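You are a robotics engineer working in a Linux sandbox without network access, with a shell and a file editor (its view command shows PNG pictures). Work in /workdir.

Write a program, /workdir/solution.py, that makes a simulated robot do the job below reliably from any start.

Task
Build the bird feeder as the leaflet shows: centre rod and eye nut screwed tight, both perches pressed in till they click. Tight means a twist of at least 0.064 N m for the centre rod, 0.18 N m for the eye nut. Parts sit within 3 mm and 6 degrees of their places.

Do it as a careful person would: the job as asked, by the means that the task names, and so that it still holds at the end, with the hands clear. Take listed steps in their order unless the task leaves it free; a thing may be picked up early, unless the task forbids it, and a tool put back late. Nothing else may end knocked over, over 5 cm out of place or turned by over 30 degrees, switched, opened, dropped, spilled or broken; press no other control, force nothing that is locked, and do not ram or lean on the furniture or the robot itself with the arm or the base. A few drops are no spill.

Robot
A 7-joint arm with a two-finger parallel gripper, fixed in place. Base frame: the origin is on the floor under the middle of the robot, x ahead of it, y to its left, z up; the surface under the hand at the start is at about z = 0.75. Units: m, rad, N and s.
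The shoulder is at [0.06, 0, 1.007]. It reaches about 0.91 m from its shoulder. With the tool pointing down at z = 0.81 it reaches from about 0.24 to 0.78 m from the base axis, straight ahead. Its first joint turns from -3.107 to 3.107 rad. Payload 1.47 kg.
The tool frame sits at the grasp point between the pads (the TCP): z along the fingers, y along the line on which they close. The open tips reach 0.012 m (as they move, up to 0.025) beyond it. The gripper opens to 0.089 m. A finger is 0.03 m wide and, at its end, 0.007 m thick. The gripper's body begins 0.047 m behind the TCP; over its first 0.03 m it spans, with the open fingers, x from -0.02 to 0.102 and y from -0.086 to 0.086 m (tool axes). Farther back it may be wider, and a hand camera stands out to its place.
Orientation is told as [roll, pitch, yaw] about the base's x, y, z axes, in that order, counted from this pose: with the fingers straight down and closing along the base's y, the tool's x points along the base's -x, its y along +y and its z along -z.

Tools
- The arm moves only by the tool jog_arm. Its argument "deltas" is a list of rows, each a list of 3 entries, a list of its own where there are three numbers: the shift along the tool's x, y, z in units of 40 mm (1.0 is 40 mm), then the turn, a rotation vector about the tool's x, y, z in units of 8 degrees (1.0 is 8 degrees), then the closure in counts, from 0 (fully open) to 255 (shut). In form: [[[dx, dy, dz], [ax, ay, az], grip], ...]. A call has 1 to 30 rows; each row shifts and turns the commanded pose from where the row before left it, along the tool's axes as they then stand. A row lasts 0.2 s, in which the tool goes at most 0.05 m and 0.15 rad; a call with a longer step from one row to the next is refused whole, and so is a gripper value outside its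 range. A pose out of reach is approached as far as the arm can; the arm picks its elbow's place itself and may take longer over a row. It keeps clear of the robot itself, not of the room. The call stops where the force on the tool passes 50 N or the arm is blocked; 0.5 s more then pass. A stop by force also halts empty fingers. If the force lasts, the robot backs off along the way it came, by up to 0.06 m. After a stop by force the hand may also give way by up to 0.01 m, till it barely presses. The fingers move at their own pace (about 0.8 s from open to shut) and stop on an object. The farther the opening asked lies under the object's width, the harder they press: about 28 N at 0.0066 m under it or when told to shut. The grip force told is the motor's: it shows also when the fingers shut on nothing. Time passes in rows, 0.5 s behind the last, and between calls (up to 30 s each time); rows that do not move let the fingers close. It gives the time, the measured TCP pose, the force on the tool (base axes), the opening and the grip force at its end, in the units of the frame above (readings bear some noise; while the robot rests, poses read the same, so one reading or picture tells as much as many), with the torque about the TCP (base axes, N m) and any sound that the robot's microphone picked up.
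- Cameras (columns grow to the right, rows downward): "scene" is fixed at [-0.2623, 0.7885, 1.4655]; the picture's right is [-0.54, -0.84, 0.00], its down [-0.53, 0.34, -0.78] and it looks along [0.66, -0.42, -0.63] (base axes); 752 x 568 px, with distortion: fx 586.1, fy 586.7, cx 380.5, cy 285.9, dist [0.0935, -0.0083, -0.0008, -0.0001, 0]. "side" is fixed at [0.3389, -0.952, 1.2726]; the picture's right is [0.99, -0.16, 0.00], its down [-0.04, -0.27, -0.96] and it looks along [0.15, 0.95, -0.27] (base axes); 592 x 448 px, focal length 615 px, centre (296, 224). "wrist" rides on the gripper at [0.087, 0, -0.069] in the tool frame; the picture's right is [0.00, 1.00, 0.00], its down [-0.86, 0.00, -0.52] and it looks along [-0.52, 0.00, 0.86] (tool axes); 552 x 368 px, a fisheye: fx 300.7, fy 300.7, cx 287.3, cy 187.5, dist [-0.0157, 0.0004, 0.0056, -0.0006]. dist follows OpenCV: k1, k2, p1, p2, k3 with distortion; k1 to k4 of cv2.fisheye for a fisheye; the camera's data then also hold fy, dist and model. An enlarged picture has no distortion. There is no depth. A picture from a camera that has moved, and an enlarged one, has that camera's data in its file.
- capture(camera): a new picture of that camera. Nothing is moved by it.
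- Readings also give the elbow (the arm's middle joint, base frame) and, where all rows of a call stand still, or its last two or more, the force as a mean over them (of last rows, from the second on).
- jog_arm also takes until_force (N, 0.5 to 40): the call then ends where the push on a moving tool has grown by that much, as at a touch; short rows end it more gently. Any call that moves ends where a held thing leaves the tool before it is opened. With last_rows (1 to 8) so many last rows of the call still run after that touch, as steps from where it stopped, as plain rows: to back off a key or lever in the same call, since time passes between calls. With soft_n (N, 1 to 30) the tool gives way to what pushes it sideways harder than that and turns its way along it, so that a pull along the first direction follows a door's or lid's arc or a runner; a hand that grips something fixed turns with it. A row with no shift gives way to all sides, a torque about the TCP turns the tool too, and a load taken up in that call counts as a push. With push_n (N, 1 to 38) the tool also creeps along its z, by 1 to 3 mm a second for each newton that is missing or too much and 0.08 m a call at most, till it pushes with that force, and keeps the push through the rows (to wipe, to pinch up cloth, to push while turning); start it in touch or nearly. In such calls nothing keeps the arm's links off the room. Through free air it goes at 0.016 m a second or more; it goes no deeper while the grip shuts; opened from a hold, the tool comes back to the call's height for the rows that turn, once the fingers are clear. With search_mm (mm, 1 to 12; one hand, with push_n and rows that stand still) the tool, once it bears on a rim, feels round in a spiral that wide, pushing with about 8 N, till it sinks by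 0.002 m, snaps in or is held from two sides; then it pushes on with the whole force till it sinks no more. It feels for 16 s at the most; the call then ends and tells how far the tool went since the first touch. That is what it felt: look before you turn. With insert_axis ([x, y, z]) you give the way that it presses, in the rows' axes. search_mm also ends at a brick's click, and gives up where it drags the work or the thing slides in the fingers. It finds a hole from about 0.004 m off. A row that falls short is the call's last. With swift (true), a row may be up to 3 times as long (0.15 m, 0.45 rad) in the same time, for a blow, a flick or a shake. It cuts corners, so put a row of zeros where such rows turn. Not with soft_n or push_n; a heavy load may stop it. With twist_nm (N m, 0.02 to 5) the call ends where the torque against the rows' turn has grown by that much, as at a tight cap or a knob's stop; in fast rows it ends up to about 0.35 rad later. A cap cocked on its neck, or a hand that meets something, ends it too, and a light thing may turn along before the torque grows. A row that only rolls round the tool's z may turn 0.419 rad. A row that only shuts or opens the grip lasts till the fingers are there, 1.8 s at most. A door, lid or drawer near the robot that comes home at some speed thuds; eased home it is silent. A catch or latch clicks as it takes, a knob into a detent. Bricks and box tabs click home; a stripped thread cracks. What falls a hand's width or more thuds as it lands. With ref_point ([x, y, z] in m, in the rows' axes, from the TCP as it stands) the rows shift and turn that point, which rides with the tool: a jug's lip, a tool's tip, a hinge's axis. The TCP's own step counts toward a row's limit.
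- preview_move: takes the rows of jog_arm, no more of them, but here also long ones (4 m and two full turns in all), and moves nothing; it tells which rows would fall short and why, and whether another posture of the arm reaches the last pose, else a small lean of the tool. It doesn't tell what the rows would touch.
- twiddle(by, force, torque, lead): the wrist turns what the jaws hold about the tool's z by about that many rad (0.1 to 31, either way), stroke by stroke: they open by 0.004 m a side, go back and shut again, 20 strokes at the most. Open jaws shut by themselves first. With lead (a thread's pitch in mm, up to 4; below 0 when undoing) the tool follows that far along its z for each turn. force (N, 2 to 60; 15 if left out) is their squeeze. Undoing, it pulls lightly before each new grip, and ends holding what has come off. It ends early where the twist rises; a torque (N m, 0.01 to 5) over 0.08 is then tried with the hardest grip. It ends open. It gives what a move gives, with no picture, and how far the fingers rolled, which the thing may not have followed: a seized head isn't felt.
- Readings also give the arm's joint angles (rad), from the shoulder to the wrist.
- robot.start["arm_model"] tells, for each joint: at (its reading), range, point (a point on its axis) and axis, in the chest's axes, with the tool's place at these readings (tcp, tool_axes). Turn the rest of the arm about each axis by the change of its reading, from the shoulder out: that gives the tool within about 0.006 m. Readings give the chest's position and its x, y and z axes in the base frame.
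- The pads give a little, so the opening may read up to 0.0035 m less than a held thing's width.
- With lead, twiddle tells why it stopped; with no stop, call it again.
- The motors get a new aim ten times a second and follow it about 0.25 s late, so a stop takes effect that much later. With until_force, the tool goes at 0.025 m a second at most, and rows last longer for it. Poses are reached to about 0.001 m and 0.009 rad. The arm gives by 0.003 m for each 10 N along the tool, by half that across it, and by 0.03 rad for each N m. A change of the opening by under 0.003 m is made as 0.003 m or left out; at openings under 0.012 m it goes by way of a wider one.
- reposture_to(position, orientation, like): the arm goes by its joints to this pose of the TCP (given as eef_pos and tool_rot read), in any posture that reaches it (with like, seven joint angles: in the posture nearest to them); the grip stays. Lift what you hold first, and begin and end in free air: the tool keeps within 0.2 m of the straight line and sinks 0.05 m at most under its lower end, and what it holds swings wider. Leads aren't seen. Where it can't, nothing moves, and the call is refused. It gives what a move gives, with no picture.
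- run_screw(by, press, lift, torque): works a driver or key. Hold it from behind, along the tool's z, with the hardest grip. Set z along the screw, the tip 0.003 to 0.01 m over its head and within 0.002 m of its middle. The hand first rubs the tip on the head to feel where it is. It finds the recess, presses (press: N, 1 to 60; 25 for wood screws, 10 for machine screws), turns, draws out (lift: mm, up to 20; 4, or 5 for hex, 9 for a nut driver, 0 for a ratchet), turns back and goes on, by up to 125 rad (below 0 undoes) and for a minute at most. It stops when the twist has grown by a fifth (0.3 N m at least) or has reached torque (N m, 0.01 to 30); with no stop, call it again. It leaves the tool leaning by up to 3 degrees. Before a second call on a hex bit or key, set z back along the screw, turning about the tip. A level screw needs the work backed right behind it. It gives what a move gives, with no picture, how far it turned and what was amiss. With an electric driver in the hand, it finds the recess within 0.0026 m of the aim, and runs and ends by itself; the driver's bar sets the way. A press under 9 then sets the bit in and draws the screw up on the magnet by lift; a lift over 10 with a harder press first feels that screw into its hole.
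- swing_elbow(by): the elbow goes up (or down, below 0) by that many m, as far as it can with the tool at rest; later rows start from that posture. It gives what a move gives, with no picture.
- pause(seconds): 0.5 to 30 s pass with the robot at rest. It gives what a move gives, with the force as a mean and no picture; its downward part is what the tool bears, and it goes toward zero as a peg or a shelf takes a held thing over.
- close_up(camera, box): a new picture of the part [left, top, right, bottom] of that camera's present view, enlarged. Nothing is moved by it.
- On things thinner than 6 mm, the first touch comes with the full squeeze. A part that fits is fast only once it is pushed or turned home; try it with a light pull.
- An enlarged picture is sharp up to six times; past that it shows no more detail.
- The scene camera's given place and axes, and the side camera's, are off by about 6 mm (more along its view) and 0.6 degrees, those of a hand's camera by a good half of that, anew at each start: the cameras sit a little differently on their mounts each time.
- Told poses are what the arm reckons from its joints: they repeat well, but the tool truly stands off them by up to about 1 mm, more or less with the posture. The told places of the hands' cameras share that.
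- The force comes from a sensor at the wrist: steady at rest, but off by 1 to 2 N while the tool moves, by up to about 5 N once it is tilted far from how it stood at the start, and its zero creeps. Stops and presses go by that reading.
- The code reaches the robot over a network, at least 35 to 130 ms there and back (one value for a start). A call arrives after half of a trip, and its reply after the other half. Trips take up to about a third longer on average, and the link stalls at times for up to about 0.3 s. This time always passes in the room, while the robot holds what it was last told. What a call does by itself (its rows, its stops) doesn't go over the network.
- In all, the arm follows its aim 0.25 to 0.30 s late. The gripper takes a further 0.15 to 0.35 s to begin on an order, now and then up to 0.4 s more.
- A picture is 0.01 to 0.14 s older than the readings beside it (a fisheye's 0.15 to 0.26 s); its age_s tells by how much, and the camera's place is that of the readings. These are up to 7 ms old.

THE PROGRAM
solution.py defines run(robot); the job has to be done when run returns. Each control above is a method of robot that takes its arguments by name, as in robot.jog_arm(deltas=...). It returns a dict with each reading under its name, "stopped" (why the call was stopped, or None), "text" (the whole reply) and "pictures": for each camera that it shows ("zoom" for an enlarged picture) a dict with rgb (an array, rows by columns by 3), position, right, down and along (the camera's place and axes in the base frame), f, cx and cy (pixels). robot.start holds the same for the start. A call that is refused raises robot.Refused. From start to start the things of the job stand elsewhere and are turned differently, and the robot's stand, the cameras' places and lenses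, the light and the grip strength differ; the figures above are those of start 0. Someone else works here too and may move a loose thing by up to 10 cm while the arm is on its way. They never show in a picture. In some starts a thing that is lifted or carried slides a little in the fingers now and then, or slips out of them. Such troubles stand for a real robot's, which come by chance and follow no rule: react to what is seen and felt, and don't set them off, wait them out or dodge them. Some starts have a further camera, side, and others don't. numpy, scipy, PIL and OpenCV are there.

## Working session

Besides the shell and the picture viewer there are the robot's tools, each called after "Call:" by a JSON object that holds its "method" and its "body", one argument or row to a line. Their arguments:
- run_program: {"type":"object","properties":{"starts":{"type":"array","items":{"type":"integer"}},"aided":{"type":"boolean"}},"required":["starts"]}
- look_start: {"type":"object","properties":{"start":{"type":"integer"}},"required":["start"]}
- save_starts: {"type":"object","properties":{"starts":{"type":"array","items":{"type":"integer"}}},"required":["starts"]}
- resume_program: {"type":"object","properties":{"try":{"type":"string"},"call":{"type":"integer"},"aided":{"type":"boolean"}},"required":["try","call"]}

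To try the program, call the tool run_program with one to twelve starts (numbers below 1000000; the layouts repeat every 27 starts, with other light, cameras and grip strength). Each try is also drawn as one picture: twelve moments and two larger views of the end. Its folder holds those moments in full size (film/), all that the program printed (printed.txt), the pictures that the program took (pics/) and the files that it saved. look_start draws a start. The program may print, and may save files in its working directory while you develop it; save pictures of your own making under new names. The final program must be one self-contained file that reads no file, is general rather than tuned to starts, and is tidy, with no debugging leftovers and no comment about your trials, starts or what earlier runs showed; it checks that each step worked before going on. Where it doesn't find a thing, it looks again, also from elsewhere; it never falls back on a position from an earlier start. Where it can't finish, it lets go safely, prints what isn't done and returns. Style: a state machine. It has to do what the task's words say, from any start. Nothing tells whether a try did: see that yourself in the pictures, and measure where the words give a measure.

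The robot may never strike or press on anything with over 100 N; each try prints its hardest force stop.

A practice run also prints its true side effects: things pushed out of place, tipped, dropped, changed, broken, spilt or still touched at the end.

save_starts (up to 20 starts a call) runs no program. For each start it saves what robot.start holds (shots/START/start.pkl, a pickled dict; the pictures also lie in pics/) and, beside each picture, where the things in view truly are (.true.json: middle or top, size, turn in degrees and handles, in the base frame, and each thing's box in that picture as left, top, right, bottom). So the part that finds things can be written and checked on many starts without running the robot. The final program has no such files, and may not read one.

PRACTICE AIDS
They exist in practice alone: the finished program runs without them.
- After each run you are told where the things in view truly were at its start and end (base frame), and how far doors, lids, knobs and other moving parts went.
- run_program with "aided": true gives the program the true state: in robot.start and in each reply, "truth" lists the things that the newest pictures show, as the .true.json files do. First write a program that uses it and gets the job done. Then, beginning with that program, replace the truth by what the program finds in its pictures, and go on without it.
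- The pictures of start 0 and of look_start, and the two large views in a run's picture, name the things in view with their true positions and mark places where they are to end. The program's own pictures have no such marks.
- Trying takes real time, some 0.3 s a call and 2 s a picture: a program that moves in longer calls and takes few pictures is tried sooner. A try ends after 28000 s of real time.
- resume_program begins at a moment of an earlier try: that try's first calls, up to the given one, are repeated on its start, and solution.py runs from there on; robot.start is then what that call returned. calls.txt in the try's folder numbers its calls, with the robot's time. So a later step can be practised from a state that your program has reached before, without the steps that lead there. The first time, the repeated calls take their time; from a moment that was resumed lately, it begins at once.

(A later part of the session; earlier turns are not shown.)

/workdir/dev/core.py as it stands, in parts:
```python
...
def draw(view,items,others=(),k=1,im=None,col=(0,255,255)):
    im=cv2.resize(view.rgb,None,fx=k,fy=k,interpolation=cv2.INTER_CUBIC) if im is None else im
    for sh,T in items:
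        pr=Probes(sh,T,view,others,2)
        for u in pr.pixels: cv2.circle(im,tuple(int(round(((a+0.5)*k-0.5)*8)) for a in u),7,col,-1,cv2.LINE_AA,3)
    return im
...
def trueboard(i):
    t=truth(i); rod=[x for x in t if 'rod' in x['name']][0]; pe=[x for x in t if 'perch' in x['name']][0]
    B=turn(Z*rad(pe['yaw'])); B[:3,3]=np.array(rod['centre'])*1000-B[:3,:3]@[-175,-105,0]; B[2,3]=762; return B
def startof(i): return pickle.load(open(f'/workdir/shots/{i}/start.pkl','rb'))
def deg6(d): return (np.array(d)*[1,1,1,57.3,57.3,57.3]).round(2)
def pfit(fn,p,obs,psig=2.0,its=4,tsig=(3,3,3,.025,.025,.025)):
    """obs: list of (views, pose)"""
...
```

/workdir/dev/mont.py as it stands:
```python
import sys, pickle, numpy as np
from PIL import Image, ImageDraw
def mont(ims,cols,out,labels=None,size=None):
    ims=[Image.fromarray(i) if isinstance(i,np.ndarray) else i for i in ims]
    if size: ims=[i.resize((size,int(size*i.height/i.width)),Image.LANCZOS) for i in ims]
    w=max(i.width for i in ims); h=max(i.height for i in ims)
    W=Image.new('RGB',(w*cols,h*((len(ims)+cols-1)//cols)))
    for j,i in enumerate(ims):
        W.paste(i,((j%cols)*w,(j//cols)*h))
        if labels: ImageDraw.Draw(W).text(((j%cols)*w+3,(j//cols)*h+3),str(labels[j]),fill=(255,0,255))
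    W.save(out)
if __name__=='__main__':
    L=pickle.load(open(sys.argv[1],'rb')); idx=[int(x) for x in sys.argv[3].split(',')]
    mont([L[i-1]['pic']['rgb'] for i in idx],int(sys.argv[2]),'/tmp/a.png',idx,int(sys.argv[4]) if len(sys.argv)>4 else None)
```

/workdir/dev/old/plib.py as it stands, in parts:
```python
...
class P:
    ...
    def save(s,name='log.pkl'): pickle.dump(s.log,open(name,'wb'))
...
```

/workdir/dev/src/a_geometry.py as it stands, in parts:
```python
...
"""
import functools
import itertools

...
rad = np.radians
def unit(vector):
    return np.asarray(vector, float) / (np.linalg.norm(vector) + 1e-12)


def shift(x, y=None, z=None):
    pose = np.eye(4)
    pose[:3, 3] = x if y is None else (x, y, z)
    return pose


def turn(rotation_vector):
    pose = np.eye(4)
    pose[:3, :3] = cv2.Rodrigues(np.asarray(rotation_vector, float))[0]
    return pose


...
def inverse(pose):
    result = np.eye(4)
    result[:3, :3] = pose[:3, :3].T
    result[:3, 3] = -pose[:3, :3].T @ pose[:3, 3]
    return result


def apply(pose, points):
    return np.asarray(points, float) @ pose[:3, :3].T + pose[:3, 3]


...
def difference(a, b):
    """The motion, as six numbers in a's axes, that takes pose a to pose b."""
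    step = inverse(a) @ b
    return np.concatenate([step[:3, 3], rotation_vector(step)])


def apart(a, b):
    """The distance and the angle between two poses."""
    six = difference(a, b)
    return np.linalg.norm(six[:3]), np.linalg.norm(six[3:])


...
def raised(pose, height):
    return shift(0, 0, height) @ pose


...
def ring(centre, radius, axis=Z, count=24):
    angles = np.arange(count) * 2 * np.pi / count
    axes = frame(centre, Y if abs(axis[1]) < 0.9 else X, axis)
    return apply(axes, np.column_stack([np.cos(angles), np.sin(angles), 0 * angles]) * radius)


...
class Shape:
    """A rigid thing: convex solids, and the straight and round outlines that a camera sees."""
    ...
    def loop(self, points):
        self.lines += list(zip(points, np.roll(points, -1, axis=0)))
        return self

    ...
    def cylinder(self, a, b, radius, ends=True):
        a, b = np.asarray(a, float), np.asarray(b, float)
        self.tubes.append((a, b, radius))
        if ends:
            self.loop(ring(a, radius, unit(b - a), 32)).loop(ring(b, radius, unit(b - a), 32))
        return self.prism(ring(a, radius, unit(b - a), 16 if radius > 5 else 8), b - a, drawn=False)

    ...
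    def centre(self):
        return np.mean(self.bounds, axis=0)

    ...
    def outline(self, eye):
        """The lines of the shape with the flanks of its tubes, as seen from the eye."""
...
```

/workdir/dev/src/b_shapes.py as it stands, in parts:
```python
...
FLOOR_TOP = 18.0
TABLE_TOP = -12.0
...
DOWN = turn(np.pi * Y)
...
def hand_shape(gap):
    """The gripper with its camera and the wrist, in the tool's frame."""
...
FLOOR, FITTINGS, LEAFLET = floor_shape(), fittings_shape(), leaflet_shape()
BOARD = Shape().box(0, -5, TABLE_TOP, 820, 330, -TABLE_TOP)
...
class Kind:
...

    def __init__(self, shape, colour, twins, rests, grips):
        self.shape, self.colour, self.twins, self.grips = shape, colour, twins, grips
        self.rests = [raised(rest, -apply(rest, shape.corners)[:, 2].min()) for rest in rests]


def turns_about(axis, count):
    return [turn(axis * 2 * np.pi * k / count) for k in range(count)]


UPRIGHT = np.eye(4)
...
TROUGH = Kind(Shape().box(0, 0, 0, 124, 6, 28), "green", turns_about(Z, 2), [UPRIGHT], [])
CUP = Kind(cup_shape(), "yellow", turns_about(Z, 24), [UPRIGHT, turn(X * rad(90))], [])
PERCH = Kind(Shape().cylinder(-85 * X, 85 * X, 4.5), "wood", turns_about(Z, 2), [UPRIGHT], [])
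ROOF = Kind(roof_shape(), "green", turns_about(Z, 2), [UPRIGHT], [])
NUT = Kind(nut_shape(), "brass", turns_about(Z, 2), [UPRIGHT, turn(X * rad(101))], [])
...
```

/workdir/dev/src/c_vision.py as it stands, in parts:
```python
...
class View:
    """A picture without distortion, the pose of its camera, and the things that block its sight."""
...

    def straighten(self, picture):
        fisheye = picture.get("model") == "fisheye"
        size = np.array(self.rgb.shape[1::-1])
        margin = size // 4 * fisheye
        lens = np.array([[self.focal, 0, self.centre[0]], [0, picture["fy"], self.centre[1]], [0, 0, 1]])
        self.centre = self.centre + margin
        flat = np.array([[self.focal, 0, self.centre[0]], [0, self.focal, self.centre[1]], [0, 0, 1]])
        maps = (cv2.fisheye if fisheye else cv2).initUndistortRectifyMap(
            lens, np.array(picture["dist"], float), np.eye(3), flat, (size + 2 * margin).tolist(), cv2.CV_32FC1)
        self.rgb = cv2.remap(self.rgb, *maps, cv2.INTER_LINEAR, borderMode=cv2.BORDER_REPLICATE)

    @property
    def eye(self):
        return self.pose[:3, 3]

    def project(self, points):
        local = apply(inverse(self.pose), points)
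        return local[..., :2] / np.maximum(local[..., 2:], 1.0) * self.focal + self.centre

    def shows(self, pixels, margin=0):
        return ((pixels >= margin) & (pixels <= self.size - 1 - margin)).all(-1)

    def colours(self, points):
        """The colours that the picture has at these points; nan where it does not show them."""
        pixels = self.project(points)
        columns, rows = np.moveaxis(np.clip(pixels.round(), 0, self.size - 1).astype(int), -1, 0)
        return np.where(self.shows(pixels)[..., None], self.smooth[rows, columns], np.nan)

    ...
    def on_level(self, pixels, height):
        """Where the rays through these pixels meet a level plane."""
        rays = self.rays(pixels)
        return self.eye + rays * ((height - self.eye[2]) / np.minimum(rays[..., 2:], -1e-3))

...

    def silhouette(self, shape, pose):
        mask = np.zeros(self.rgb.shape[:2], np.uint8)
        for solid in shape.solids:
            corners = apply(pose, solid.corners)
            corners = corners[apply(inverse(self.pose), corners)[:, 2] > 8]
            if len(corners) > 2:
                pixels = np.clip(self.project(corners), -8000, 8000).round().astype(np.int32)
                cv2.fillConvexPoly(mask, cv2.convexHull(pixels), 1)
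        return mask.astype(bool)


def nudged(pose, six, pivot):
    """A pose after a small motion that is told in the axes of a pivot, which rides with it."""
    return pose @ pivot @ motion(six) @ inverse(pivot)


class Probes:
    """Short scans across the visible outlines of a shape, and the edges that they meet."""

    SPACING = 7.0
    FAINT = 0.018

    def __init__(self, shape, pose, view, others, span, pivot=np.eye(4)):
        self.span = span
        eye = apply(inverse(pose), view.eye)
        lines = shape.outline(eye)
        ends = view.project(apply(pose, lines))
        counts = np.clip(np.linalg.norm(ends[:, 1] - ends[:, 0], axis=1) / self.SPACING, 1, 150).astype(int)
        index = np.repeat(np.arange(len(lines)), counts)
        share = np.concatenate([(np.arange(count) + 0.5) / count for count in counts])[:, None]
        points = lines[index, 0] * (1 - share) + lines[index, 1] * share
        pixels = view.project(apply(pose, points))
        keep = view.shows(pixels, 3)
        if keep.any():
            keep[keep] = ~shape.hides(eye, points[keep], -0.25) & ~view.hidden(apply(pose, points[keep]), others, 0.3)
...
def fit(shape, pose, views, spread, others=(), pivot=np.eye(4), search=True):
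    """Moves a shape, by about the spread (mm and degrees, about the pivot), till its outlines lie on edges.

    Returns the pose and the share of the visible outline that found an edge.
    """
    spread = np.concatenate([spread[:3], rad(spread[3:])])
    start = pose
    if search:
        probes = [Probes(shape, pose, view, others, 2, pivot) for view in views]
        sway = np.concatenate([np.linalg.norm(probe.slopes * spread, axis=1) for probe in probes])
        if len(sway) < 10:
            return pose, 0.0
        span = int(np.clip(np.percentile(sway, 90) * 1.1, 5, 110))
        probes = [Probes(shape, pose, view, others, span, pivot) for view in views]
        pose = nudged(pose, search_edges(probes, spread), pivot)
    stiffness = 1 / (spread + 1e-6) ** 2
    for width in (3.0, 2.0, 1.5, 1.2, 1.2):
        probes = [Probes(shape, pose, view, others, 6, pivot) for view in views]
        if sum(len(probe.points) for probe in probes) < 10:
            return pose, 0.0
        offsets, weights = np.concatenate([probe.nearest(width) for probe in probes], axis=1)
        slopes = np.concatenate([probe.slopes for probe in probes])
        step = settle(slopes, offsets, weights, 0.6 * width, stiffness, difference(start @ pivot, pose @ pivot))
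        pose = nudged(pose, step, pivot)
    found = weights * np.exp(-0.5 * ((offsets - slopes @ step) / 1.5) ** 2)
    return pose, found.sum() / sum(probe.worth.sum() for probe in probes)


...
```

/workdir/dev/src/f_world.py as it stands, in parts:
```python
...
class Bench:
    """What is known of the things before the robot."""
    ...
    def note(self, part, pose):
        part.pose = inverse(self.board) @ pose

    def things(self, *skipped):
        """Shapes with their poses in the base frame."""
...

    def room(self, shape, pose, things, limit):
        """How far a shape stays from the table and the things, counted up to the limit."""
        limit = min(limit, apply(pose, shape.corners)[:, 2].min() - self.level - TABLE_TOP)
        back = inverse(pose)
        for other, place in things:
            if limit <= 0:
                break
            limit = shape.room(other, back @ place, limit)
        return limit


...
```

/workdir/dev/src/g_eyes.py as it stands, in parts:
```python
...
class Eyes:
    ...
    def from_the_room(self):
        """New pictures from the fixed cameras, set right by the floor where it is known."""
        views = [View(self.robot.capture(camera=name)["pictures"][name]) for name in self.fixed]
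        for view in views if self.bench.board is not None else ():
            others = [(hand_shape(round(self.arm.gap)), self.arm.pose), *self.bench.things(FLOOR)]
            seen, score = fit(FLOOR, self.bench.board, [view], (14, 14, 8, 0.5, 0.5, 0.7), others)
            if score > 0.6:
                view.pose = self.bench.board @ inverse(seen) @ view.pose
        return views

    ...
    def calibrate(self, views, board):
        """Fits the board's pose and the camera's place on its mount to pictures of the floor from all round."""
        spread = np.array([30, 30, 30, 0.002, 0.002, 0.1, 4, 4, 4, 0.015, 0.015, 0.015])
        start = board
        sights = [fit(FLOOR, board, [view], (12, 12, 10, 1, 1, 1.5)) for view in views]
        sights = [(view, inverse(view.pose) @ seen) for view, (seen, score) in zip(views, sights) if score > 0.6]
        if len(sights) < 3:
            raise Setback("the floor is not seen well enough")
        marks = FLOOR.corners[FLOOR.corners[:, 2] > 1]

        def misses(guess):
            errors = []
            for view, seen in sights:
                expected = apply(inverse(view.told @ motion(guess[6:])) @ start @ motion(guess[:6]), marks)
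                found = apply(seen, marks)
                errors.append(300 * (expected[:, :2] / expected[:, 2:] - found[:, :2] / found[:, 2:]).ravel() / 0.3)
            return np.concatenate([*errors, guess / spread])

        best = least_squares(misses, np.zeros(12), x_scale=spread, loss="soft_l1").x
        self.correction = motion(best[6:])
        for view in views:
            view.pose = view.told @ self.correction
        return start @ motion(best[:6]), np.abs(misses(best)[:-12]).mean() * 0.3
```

View /tmp/a.png

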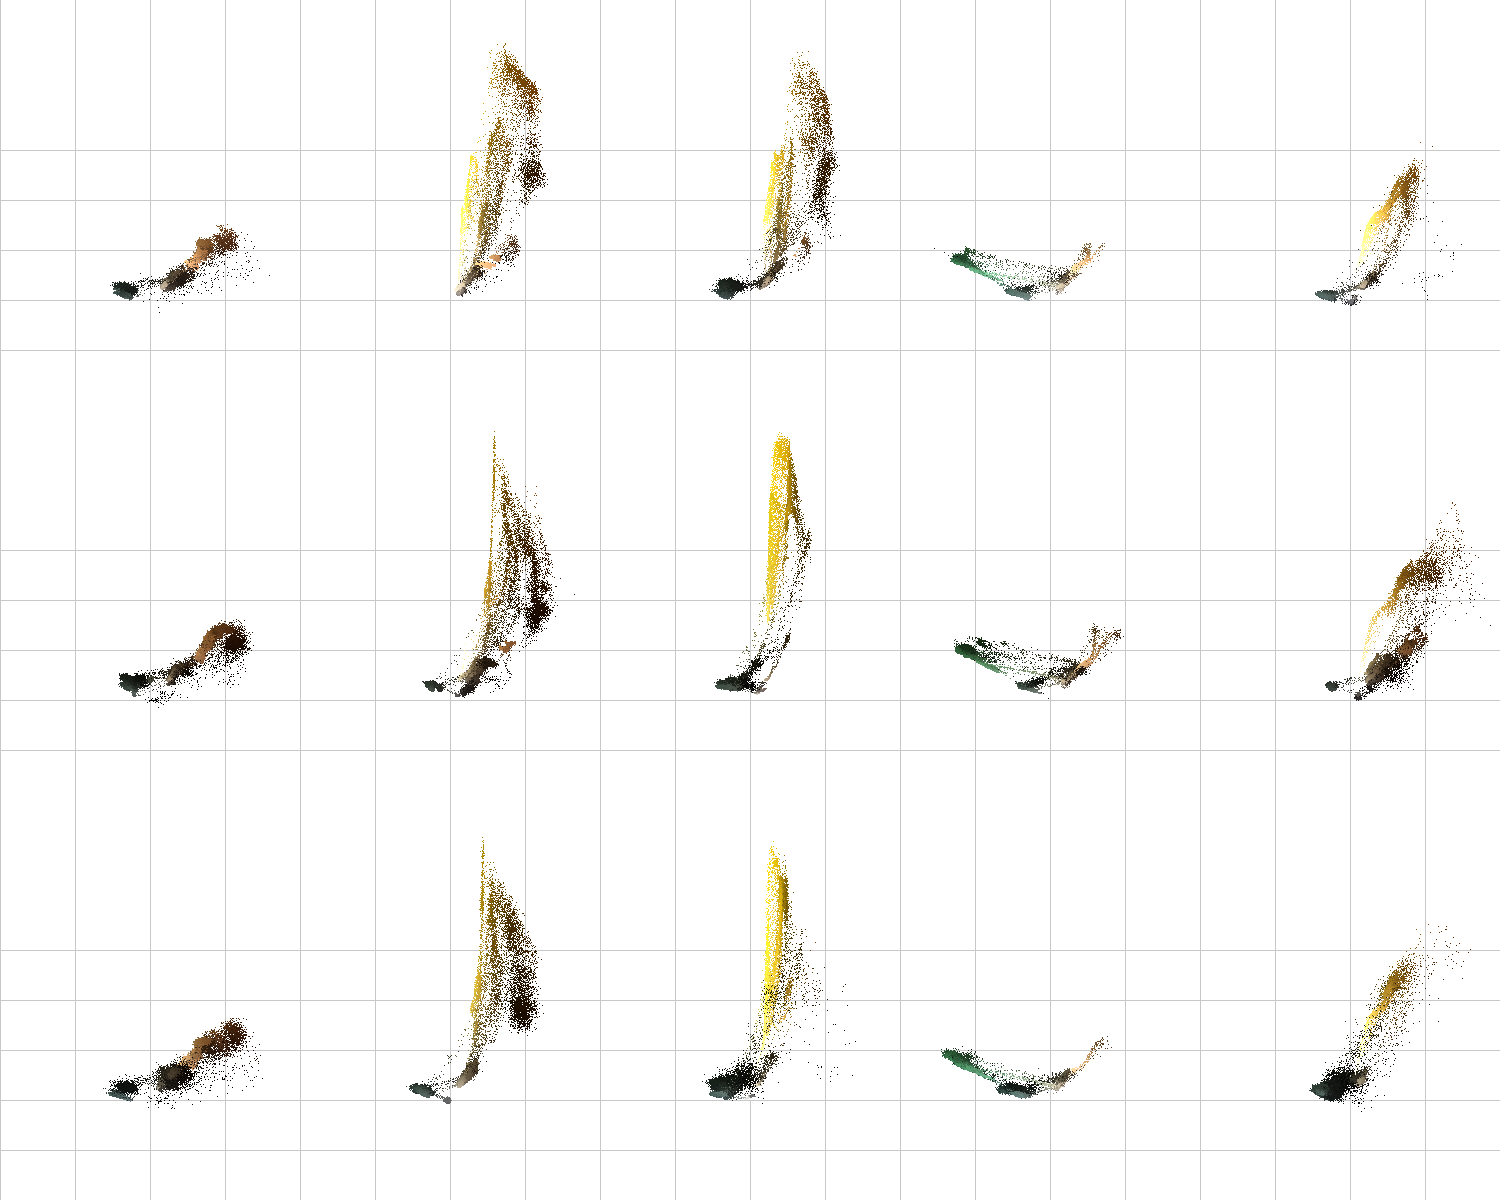

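```bash
cd /workdir/dev; python - <<'EOF'
s=open('src/c_vision.py').read()
a=s.index("    def straighten("); b=s.index("    @property\n    def eye")
s=s[:a]+'''    def straighten(self, picture):
        fisheye = picture.get("model") == "fisheye"
        size = np.array(self.rgb.shape[1::-1])
        lens = np.array([[self.focal, 0, self.centre[0]], [0, picture["fy"], self.centre[1]], [0, 0, 1]])
        if fisheye:
            self.centre, rest = self.focal * np.tan(np.array([self.centre, size - self.centre]) / self.focal)
            size = (self.centre + rest).astype(int)
        flat = np.array([[self.focal, 0, self.centre[0]], [0, self.focal, self.centre[1]], [0, 0, 1]])
        maps = (cv2.fisheye if fisheye else cv2).initUndistortRectifyMap(
            lens, np.array(picture["dist"], float), np.eye(3), flat, size.tolist(), cv2.CV_32FC1)
        self.rgb = cv2.remap(self.rgb, *maps, cv2.INTER_LINEAR, borderMode=cv2.BORDER_REPLICATE)

'''+s[b:]
open('src/c_vision.py','w').write(s)
EOF
cat > t5.py <<'EOF'
from core import *
R={}
for i in range(27):
    s=startof(i); B=trueboard(i)
    P=np.array([(x,y,0) for x in np.r_[-220:-140:5,145:220:5] for y in range(-150,150,10)])
    F=np.array([(x,y,18) for x in range(-110,110,5) for y in (-42,-38,38,42,75,-75)])
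    for cam in ('scene','side','wrist'):
        v=View(s['pictures'][cam]); o=[]
        for Q in (P,F):
            l=np.log(v.colours(apply(B,Q))+6); o+=[np.nanmedian(l[:,0]-l[:,1]),np.nanmedian(l[:,1]-l[:,2]),np.exp(np.nanmedian(l[:,1]))]
        R.setdefault(cam,[]).append(o)
for c,o in R.items(): print(c,np.nanpercentile(o,[0,10,50,90,100],axis=0).T.round(2).tolist())
EOF
python t5.py 2>/dev/null
```

```text
scene [[0.04, 0.06, 0.1, 0.12, 0.14], [0.14, 0.18, 0.21, 0.23, 0.26], [106.72, 121.83, 135.91, 159.21, 167.44], [0.22, 0.26, 0.31, 0.34, 0.35], [0.42, 0.45, 0.49, 0.52, 0.53], [86.45, 98.63, 128.96, 145.23, 159.63]]
side [[0.02, 0.07, 0.11, 0.16, 0.23], [0.15, 0.18, 0.22, 0.35, 0.39], [104.18, 110.61, 132.23, 153.8, 161.35], [0.2, 0.25, 0.3, 0.34, 0.37], [0.38, 0.43, 0.48, 0.51, 0.53], [93.55, 104.78, 127.8, 148.84, 155.58]]
wrist [[0.03, 0.06, 0.08, 0.12, 0.15], [0.15, 0.16, 0.2, 0.24, 0.3], [102.21, 116.25, 135.01, 174.71, 185.93], [0.22, 0.24, 0.29, 0.32, 0.34], [0.43, 0.44, 0.48, 0.52, 0.54], [104.86, 111.74, 130.12, 155.03, 184.16]]
```

```bash
cd /workdir/dev; python - <<'EOF'
s=open('src/a_geometry.py').read()
s=s.replace("import functools\n","import collections\nimport functools\n")
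open('src/a_geometry.py','w').write(s)
s=open('src/c_vision.py').read()
a=s.index("    def silhouette("); b=s.index("def nudged")
s=s[:a]+'''    def silhouette(self, shape, pose):
        mask = np.zeros(self.rgb.shape[:2], np.uint8)
        place = inverse(self.pose) @ pose
        for solid in shape.solids:
            corners = apply(place, solid.corners)
            corners = corners[corners[:, 2] > 8]
            if len(corners) > 2:
                pixels = np.clip(corners[:, :2] / corners[:, 2:] * self.focal + self.centre, -8000, 8000)
                cv2.fillConvexPoly(mask, cv2.convexHull((4 * pixels).round().astype(np.int32)), 1, shift=2)
        return mask

    def tint(self, colour):
        """How much each pixel has of a colour, from 0 to 1."""
        red, green, blue = np.moveaxis(np.log(self.smooth + 6), -1, 0)
        warm, yellow = red - green, green - blue
        margins = {"wood": [warm + yellow - 0.55, 2 * (warm - 0.14), 0.6 * warm + 0.45 - yellow],
                   "gold": [yellow - 0.6 * warm - 0.45, warm + 0.12],
                   "green": [yellow - warm - 0.55, -warm - 0.2],
                   "blue": [2 * (0.04 - yellow), -2 * warm],
                   "grey": [3 * (0.1 - np.abs(warm)), 3 * (0.12 - np.abs(yellow))]}[colour]
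        return np.clip(0.5 + np.min(margins, axis=0) / 0.2, 0, 1)

    def reduced(self, scale):
        """The same view with fewer pixels."""
        rgb = cv2.resize(self.rgb, None, fx=scale, fy=scale, interpolation=cv2.INTER_AREA)
        cx, cy = (self.centre + 0.5) * scale - 0.5
        return View({"rgb": rgb, "f": self.focal * scale, "cx": cx, "cy": cy, "position": self.eye / 1000,
                     "down": self.pose[:3, 1], "along": self.pose[:3, 2]}, blockers=self.blockers)


Sighting = collections.namedtuple("Sighting", "pose share length")


'''+s[b:]
s=s.replace("Returns the pose and the share of the visible outline that found an edge.","Returns the pose, the share of the visible outline that found an edge, and the length of that outline.")
s=s.replace("return pose, 0.0\n","return Sighting(pose, 0.0, 0.0)\n")
s=s.replace("    return pose, found.sum() / sum(probe.worth.sum() for probe in probes)","    length = sum(probe.worth.sum() for probe in probes)\n    return Sighting(pose, found.sum() / length, length)")
open('src/c_vision.py','w').write(s)
s=open('src/b_shapes.py').read()
s=s.replace('"steel"','"grey"').replace('"clear"','"blue"').replace('"yellow"','"gold"').replace('"brass"','"gold"')
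open('src/b_shapes.py','w').write(s)
s=open('src/g_eyes.py').read()
s=s.replace("seen, score = fit(","seen, score, _ = fit(").replace("for view, (seen, score) in zip","for view, (seen, score, _) in zip").replace("0.1, 4, 4, 4, 0.015","0.1, 5, 5, 8, 0.015")
open('src/g_eyes.py','w').write(s)
EOF
cat > src/e_find.py <<'EOF'
# ----------------------------------------------------------------------------------------------
# Finding things
# ----------------------------------------------------------------------------------------------
def find_floor(views, height):
    """The pose of the board, from the wooden rectangle of the feeder floor, or None."""
    cell = 4.0
    xs, ys = np.meshgrid(np.arange(-100, 1000, cell), np.arange(-900, 900, cell))
    grid = np.stack([xs, ys, np.full_like(xs, height + FLOOR_TOP)], -1)
    offsets = np.stack(np.meshgrid(*[np.arange(-48, 49) * cell] * 2), -1)
    best = Sighting(None, 0.7, 0)
    for view in views:
        wood = cv2.remap(view.tint("wood"), view.project(grid).astype(np.float32), None, cv2.INTER_LINEAR)
        peaks = []
        for yaw in rad(np.arange(0, 180, 5)):
            outside = (np.abs(offsets @ turn(Z * yaw)[:2, :2]) - (120, 95)).max(-1)
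            stencil = (outside < 0) - 0.7 * ((outside > 5) & (outside < 35))
            match = cv2.filter2D(wood, -1, stencil.astype(np.float32))
            row, column = np.unravel_index(match.argmax(), match.shape)
            peaks.append((match.max(), yaw, xs[row, column], ys[row, column]))
        _, yaw, x, y = max(peaks)
        seen = fit(FLOOR, shift(x, y, height) @ turn(Z * yaw), [view], (12, 12, 5, 0.3, 0.3, 4))
        if seen.share > best.share and view.shows(view.project(apply(seen.pose, FLOOR.corners))).mean() > 0.6:
            best = seen
    return best.pose


def find_leaflet(views, board, others):
    """The pose of the leaflet in the board's frame, from its white border, or None."""
    left, right, _, top_left = np.array(LEAFLET.lines)[:, 0]
    along, up, shares = unit(right - left), unit(top_left - left), np.linspace(0.03, 0.97, 12)[:, None]
    border = np.concatenate([left + shares * (right - left), left + shares * (top_left - left),
                             right + shares * (top_left - left)])
    inward = np.repeat([up, along, -along], len(shares), axis=0)
    x, y, yaw = np.mgrid[-280:281:10, 150:421:6, -30:31:3].reshape(3, -1, 1)
    cos, sin = np.cos(rad(yaw)), np.sin(rad(yaw))

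    def whiteness(view, points):
        points = np.stack([x + cos * points[:, 0] - sin * points[:, 1], y + sin * points[:, 0] + cos * points[:, 1],
                           0 * x + points[:, 2] + TABLE_TOP], -1)
        return np.log(view.colours(apply(board, points)).min(-1) + 20)

    contrast = sum(np.nan_to_num(np.clip(whiteness(view, border + 7 * inward) - whiteness(view, border - 7 * inward),
                                         -0.7, 0.7)).mean(1) for view in views)
    best = contrast.argmax()
    guess = board @ shift(x[best, 0], y[best, 0], TABLE_TOP) @ turn(Z * rad(yaw[best, 0]))
    seen = fit(LEAFLET, guess, views, (12, 12, 2, 1, 0.3, 3), others)
    return inverse(board) @ seen.pose if contrast[best] > 0.12 * len(views) and seen.share > 0.3 else None


class Hunt:
    """Looks in pictures for a sort of part, among the pixels of its colour that nothing known accounts for."""

    def __init__(self, kind, views, bench, *skipped):
        self.kind, self.views, self.bench = kind, views, bench
        self.others = bench.things(*skipped)
        alike = [part.shape for part in bench.parts if part.kind.colour == kind.colour] + [LEAFLET]
        alike += {"wood": [FLOOR], "grey": [FITTINGS]}.get(kind.colour, [])
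        self.maps = []
        for view in views:
            view = view.reduced(min(1.0, 450 / view.focal))
            evidence = 2 * view.tint(kind.colour) - 1
            for shape, pose in [*self.others, *view.blockers]:
                if shape in alike or shape not in (BOARD, FLOOR, FITTINGS):
                    covered = cv2.dilate(view.silhouette(shape, pose), np.ones((5, 5), np.uint8)) > 0
                    evidence[covered & ((evidence < 0) | (shape in alike))] = 0
            self.maps.append((view, evidence))

    def leads(self):
        """Places on the bench where a patch of the colour is seen, each with the map that shows it best."""
        size = np.sort(np.ptp(self.kind.shape.bounds, axis=0))
        found = []
        for index, (view, evidence) in enumerate(self.maps):
            patches = cv2.morphologyEx((evidence > 0.2).astype(np.uint8), cv2.MORPH_CLOSE, np.ones((3, 3), np.uint8))
            _, _, stats, centres = cv2.connectedComponentsWithStats(patches)
            for area, centre in zip(stats[1:, cv2.CC_STAT_AREA], centres[1:]):
                point = view.on_level(centre, self.bench.level + size[0] / 2)
                way = point - view.eye
                area = area * (np.linalg.norm(way) / view.focal) ** 2 * (unit(way) @ view.pose[:3, 2]) ** 3
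                if area > 0.2 * size[0] * size[2] and self.bench.holds(point):
                    found.append((min(area / (size[0] * size[2]), 1) * -way[2] / (way @ way), point, index))
        leads = []
        for _, point, index in sorted(found, key=lambda lead: -lead[0]):
            if sum(np.linalg.norm(point - other) < 20 + size[2] / 4 for other, _ in leads) < 2:
                leads.append((point, index))
        return leads[:8]

    def stencil(self, view, pose):
        """The silhouette, weighed against a band round it."""
        inside = view.silhouette(self.kind.shape, pose)
        width = int(5 * view.focal / np.linalg.norm(pose[:3, 3] - view.eye)) + 1
        band = cv2.dilate(inside, np.ones((2 * width + 1,) * 2, np.uint8)) - inside
        return inside, band

    def match(self, pose):
        """How well a pose accounts for the colour: 1 at best."""
        gain, weight = 0.0, 1e-6
        for view, evidence in self.maps:
            inside, band = self.stencil(view, pose)
            gain += (evidence * inside).sum() - (np.maximum(evidence, 0) * band).sum()
            weight += (0.2 * inside + 0.8 * (evidence != 0) * inside).sum()
        return gain / weight

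    def guesses(self, point, index):
        """Resting poses at a lead, each slid to where it covers most of the colour."""
        view, evidence = self.maps[index]
        shape = self.kind.shape
        reach = int((15 + 0.25 * np.ptp(shape.bounds, axis=0).max()) * view.focal / np.linalg.norm(point - view.eye))
        padded = np.pad(evidence, reach)
        for rest in self.kind.rests:
            guesses = []
            for turned in self.kind.headings(rest, 24):
                centre = apply(turned, shape.centre)
                pose = shift(point[0] - centre[0], point[1] - centre[1], self.bench.ground(point)) @ turned
                inside, band = self.stencil(view, pose)
                left, top, width, height = cv2.boundingRect(inside + band)
                if width:
                    window = padded[top:top + height + 2 * reach, left:left + width + 2 * reach]
                    inside, band = (mask[top:top + height, left:left + width].astype(np.float32) for mask in (inside, band))
                    gain = (cv2.matchTemplate(window, inside, cv2.TM_CCORR)
                            - cv2.matchTemplate(np.maximum(window, 0), band, cv2.TM_CCORR))
                    _, best, _, offset = cv2.minMaxLoc(gain)
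                    centre = apply(pose, shape.centre)
                    moved = view.on_level(view.project(centre) + offset - reach, centre[2])
                    guesses.append((best, shift(moved - centre) @ pose))
            chosen = []
            for _, pose in sorted(guesses, key=lambda guess: -guess[0]):
                if len(chosen) < 2 and all(apart(pose, other)[1] > 0.9 for other in chosen):
                    chosen.append(pose)
            yield from chosen

    def refine(self, pose, spread=(5, 5, 6, 7, 7, 9)):
        """A guess fitted to the edges, with its merit."""
        shape = self.kind.shape
        pivot = inverse(pose) @ shift(apply(pose, shape.centre))
        views = [view for view in self.views if view.shows(view.project(apply(pose, shape.centre)))]
        if not views:
            return -1.0, Sighting(pose, 0.0, 0.0)
        seen = fit(shape, pose, views, spread, self.others, pivot)
        return self.match(seen.pose) * seen.share, seen

    def best(self, near=None, extra=()):
        """The likeliest pose of such a part, near a point if one is given, or None."""
        leads = [lead for lead in self.leads() if near is None or np.linalg.norm(lead[0] - near) < 130]
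        guesses = sorted((pose for lead in leads for pose in self.guesses(*lead)), key=lambda pose: -self.match(pose))
        results = [self.refine(pose) for pose in [*extra, *guesses[:6]]]
        merit, seen = max(results, key=lambda result: result[0], default=(0, None))
        if merit < 0.2:
            return None
        rivals = [seen] + [self.refine(seen.pose @ flip, (2, 2, 2, 3, 3, 3))[1] for flip in self.kind.flips]
        seen = max(rivals, key=lambda rival: (rival.share - 0.45) * rival.length)
        self.dbg = (round(merit, 2), round(seen.share, 2), len(leads))
        return seen.pose


EOF
python - <<'EOF'
s=open('src/b_shapes.py').read()
s=s.replace('''    def __init__(self, shape, colour, twins, rests, grips):
        self.shape, self.colour, self.twins, self.grips = shape, colour, twins, grips
        self.rests = [raised(rest, -apply(rest, shape.corners)[:, 2].min()) for rest in rests]
''','''    def __init__(self, shape, colour, twins, rests, grips, flips=()):
        self.shape, self.colour, self.twins, self.grips, self.flips = shape, colour, twins, grips, flips
        self.rests = [raised(rest, -apply(rest, shape.corners)[:, 2].min()) for rest in rests]

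    def headings(self, rest, count):
        """A resting pose turned about the vertical, in all the ways that differ."""
        poses = []
        for pose in turns_about(Z, count):
            if not any(self.error(pose @ rest, other)[1] < 0.01 for other in poses):
                poses.append(pose @ rest)
        return poses

    def error(self, pose, place):
        """How far the part's middle is from that of a place, and how much it is turned from it."""
        likeness = max(np.trace(place[:3, :3].T @ pose[:3, :3] @ twin[:3, :3]) for twin in self.twins)
        distance = np.linalg.norm(apply(pose, self.shape.centre) - apply(place, self.shape.centre))
        return distance, np.arccos(np.clip((likeness - 1) / 2, -1, 1))
''')
s=s.replace('[UPRIGHT, turn(X * rad(90))], [])','[UPRIGHT, turn(X * rad(90))], [], [shift(0, 0, 32) @ DOWN])')
open('src/b_shapes.py','w').write(s)
s=open('src/f_world.py').read()
s=s.replace('''    def room(self, shape, pose, things, limit):''','''    def holds(self, point):
        """Whether a point lies on the board or so near it that a part may be there."""
        x, y, _ = apply(inverse(self.board), point)
        return abs(x) < 560 and -260 < y < 340

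    def ground(self, point):
        """The height of the surface under a point."""
        x, y, _ = apply(inverse(self.board), point)
        top = FLOOR_TOP if abs(x) < 120 and abs(y) < 95 else 0 if abs(x) < 410 and abs(y + 5) < 165 else TABLE_TOP
        return self.level + top

    def room(self, shape, pose, things, limit):''')
open('src/f_world.py','w').write(s)
EOF
cat > t6.py <<'EOF'
from core import *
def mk(p):
    f=Shape(); f.solids=hand_shape(round(p['gap'])).solids[:12]
    if p['rgb'].shape[1]==828: p=dict(p,rgb=p['rgb'][64:484,0:788].copy(),cy=p['cy']-64); p=dict(p,rgb=p['rgb'][:, 2:].copy(),cx=p['cx']-2)
    return View(p,blockers=[(f,p['tool'])])
ims=[]
for f in sys.argv[1:]:
    L=pickle.load(open(f'/workdir/runs/{f}/log.pkl','rb')); i=int(f.split('start')[1])
    b=Bench(); b.board=L['board']; V=[mk(p) for p in L['wide']]; t0=time.time()
    sv=View(startof(i%27)['pictures']['scene']); sv.pose=b.board@inverse(fit(FLOOR,b.board,[sv],(14,14,8,.5,.5,.7)).pose)@sv.pose
    b.leaflet=find_leaflet([sv]+V,b.board,b.things()); print(f,'leaflet',None if b.leaflet is None else deg6(difference(np.eye(4),b.leaflet)),round(time.time()-t0,1))
    for p in sorted([p for p in b.parts if p.pose is None],key=lambda p:p.kind is not ROOF):
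        t0=time.time(); h=Hunt(p.kind,V,b); T=h.best(); t1=time.time()
        if T is None: print(p.name,'NOT FOUND'); continue
        b.note(p,T); c=apply(T,p.shape.centre)
        t,vs=min(L['close'],key=lambda tv:np.linalg.norm(np.array(tv[0]['centre'])*1000-c)); vs=[mk(v) for v in vs]
        h2=Hunt(p.kind,vs,b,p); T2=h2.best(c,[T]); t2=time.time()
        def d(T): return (apply(T,p.shape.centre)-np.array(t['centre'])*1000).round(1),round(np.degrees(np.arccos(T[2,2])))
        print(' ',p.name[-8:],t['name'][-4:],t['tilt'],*d(T),*h.dbg,'|',*(d(T2)+h2.dbg if T2 is not None else ['NONE']),round(t1-t0,1),round(t2-t1,1))
        if T2 is not None: b.note(p,T2); ims+=[draw(v,[(p.shape,T2)]) for v in vs]
mont(ims,10,'/tmp/a.png',size=190)
EOF
python t6.py 010_start0 010_start1 010_start2
```

```text
010_start0 leaflet [-19.28 191.34  -6.77   1.84   0.1   -2.59] 2.8
  roof roof 0 [-1.7  2.7  0.7] 1 0.72 0.78 2 | [-1.5  1.1 -0.2] 0 0.72 0.74 2 0.3 0.5
  ed wedge edge 0 [-1.7  2.   3.2] 2 0.44 0.69 1 | [-1.9  0.5  0.7] 1 0.7 0.78 2 0.1 0.4
  seed cup  cup 0 [0.7 4.  0.6] 5 0.56 0.71 4 | [-1.7  0.7  0.4] 1 0.6 0.72 2 0.6 0.6
  seed cup  cup 0 [0.7 3.2 3.5] 87 0.44 0.68 2 | [-1.4  0.5 -0.1] 1 0.66 0.76 2 0.5 0.6
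eye nut NOT FOUND
010_start1 leaflet [-110.03  232.32   -6.43   -0.08    0.07   -3.99] 2.9
  roof roof 0 [1.4 0.  0.1] 0 0.85 0.91 2 | [ 0.8 -0.9 -0. ] 0 0.76 0.78 2 0.3 0.5
  ed wedge edge 0 [1.6 1.1 1.5] 0 0.56 0.76 2 | [ 0.9 -1.   0.3] 1 0.54 0.82 2 0.2 0.4
  seed cup  cup 90 [ 1.5 -0.9  1.4] 92 0.71 0.82 8 | [ 0.8 -0.7  0.3] 90 0.62 0.65 2 0.9 0.6
  seed cup  cup 0 [ 1.4  1.6 -2.1] 2 0.38 0.73 7 | [ 1.1 -0.5  0.1] 0 0.61 0.75 2 0.8 0.6
eye nut NOT FOUND
010_start2 leaflet [ -6.19 244.12  -8.78  -0.68  -0.38  -0.44] 2.8
  roof roof 0 [2.6 4.  2.5] 0 0.67 0.72 2 | [1.4 0.1 0.2] 0 0.83 0.86 2 0.3 0.5
  ed wedge edge 0 [ 0.8  1.4 -0.6] 2 0.49 0.84 1 | [1.5 1.2 1.8] 1 0.66 0.82 2 0.1 0.4
  seed cup  cup 90 [1.1 2.6 2.3] 88 0.55 0.64 7 | [1.  0.5 1.9] 90 0.75 0.78 3 0.8 0.6
  seed cup  cup 0 [ 3.8  1.4 -1.1] 1 0.41 0.74 5 | [1.2 1.  1.3] 1 0.61 0.66 2 0.7 0.6
eye nut NOT FOUND
```

```bash
cd /workdir/dev; cat > t7.py <<'EOF'
import sys; sys.argv=['']
exec(open('t6.py').read().split('ims=[]')[0])
obs=[];ims=[]
for f in ('010_start0','010_start1','010_start2'):
    L=pickle.load(open(f'/workdir/runs/{f}/log.pkl','rb')); b=Bench(); b.board=L['board']; p=b.parts[-1]
    t,vs=[tv for tv in L['close'] if 'nut' in tv[0]['name']][0]; vs=[mk(v) for v in vs]
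    h=Hunt(NUT,vs,b); T=h.best(); print(h.dbg,t['tilt'],np.degrees(np.arccos(T[2,2])),apply(T,p.shape.centre)-np.array(t['centre'])*1000); obs.append((vs,T))
    V=[mk(q) for q in L['wide']]; h=Hunt(NUT,V,b); print(h.match(T),h.refine(T)[0],h.refine(T)[1][1:])
    for v,e in h.maps:
        u=v.project(apply(T,p.shape.centre)).astype(int)
        if v.shows(u,30):
            sl=np.s_[u[1]-30:u[1]+30,u[0]-30:u[0]+30]; ims+=[cv2.resize(x,(180,180),interpolation=0) for x in (v.rgb[sl],np.dstack([e[sl]*127+128,e[sl]*127+128,v.silhouette(p.shape,T)[sl]*255]).astype('u1'))]
mont(ims,10,'/tmp/b.png')
def nut(p):
    shape = Shape().cylinder((0, 0, 0), (0, 0, p[0]), p[1])
    bends = ring((0, 0, p[2]), p[3], Y, 12)
    for a, b in zip(bends, np.roll(bends, 1, axis=0)): shape.cylinder(a, b, p[4], ends=False)
    return shape.loop(ring((0,0,0),p[5],count=16))
p,Ts=pfit(nut,(16,9,30.6,13.7,3.2,3.2),obs,its=5)
mont([draw(v,[(nut(p),T)]) for o,T in zip(obs,Ts) for v in o[0]],3,'/tmp/a.png',size=450)
EOF
python t7.py
```

```text
(np.float64(0.32), np.float64(0.51), 2) 106 107.08859374909194 [-1.55  0.77 -0.66]
-0.42823545504294014 -0.29486253063671714 (np.float64(0.7049080134090202), np.float64(51.418553757500874))
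(np.float64(0.33), np.float64(0.47), 2) 91 95.66072435055435 [ 0.14 -1.27 -0.6 ]
-0.020336077568350788 0.0055125254375171335 (np.float64(0.8524172930444169), np.float64(62.65580682113923))Traceback (most recent call last):
  File "/workdir/dev/t7.py", line 7, in <module>
    h=Hunt(NUT,vs,b); T=h.best(); print(h.dbg,t['tilt'],np.degrees(np.arccos(T[2,2])),apply(T,p.shape.centre)-np.array(t['centre'])*1000); obs.append((vs,T))
                                        ^^^^^
AttributeError: 'Hunt' object has no attribute 'dbg'
```

View /tmp/a.png

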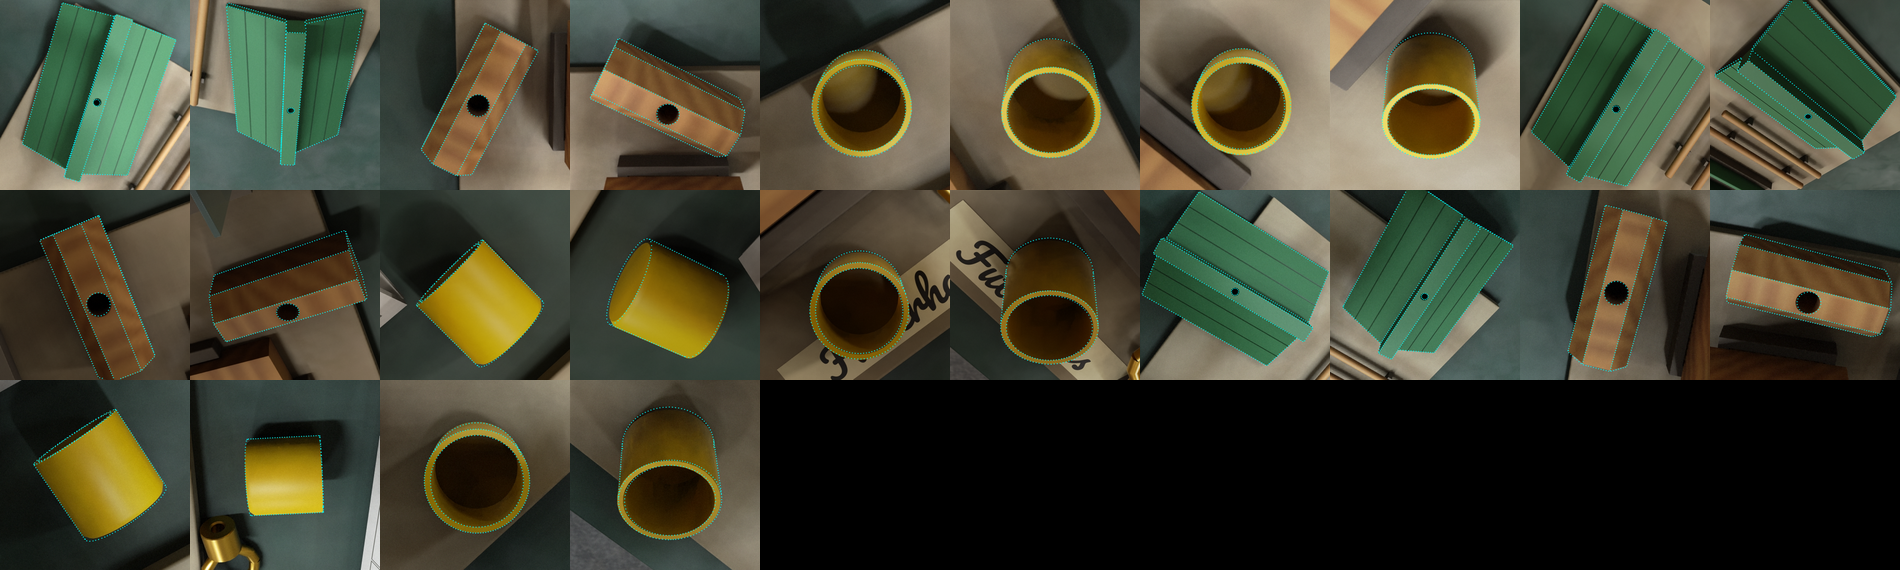

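View /tmp/b.png

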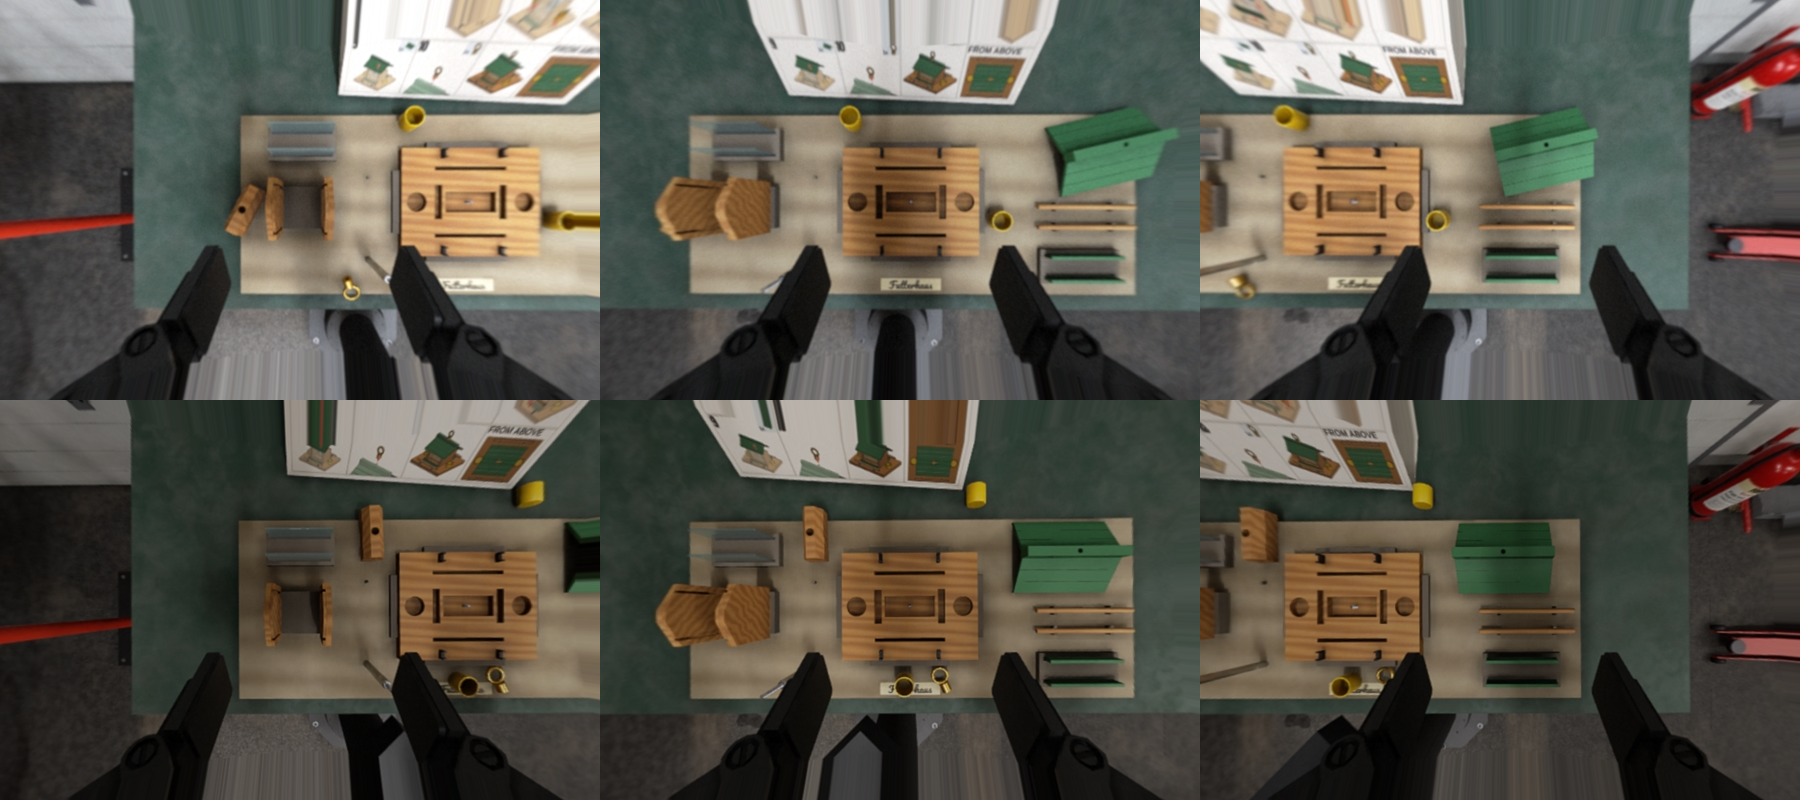

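```bash
cd /workdir/dev; sed -i 's/if merit < 0.2:/if merit < 0.1:/' src/e_find.py; python t7.py && python - <<'EOF'
from PIL import Image
a=Image.open('/tmp/a.png'); b=Image.open('/tmp/b.png'); b=b.resize((a.width,b.height*a.width//b.width)); c=Image.new('RGB',(a.width,a.height+b.height)); c.paste(a,(0,0)); c.paste(b,(0,a.height)); c.save('/tmp/a.png')
EOF
```

```text
(np.float64(0.32), np.float64(0.51), 2) 106 107.08859374909194 [-1.55  0.77 -0.66]
-0.42823545504294014 -0.29486253063671714 (np.float64(0.7049080134090202), np.float64(51.418553757500874))
(np.float64(0.33), np.float64(0.47), 2) 91 95.66072435055435 [ 0.14 -1.27 -0.6 ]
-0.020336077568350788 0.0055125254375171335 (np.float64(0.8524172930444169), np.float64(62.65580682113923))
(np.float64(0.12), np.float64(0.44), 2) 90 102.88023083645722 [-0.94  2.19 -0.26]
-0.06922849474446165 -0.18129148174324328 (np.float64(0.6101235205486262), np.float64(53.96176873349695))
nut [15.42  8.9  30.16 13.51  2.77  2.9 ] 0.72
```

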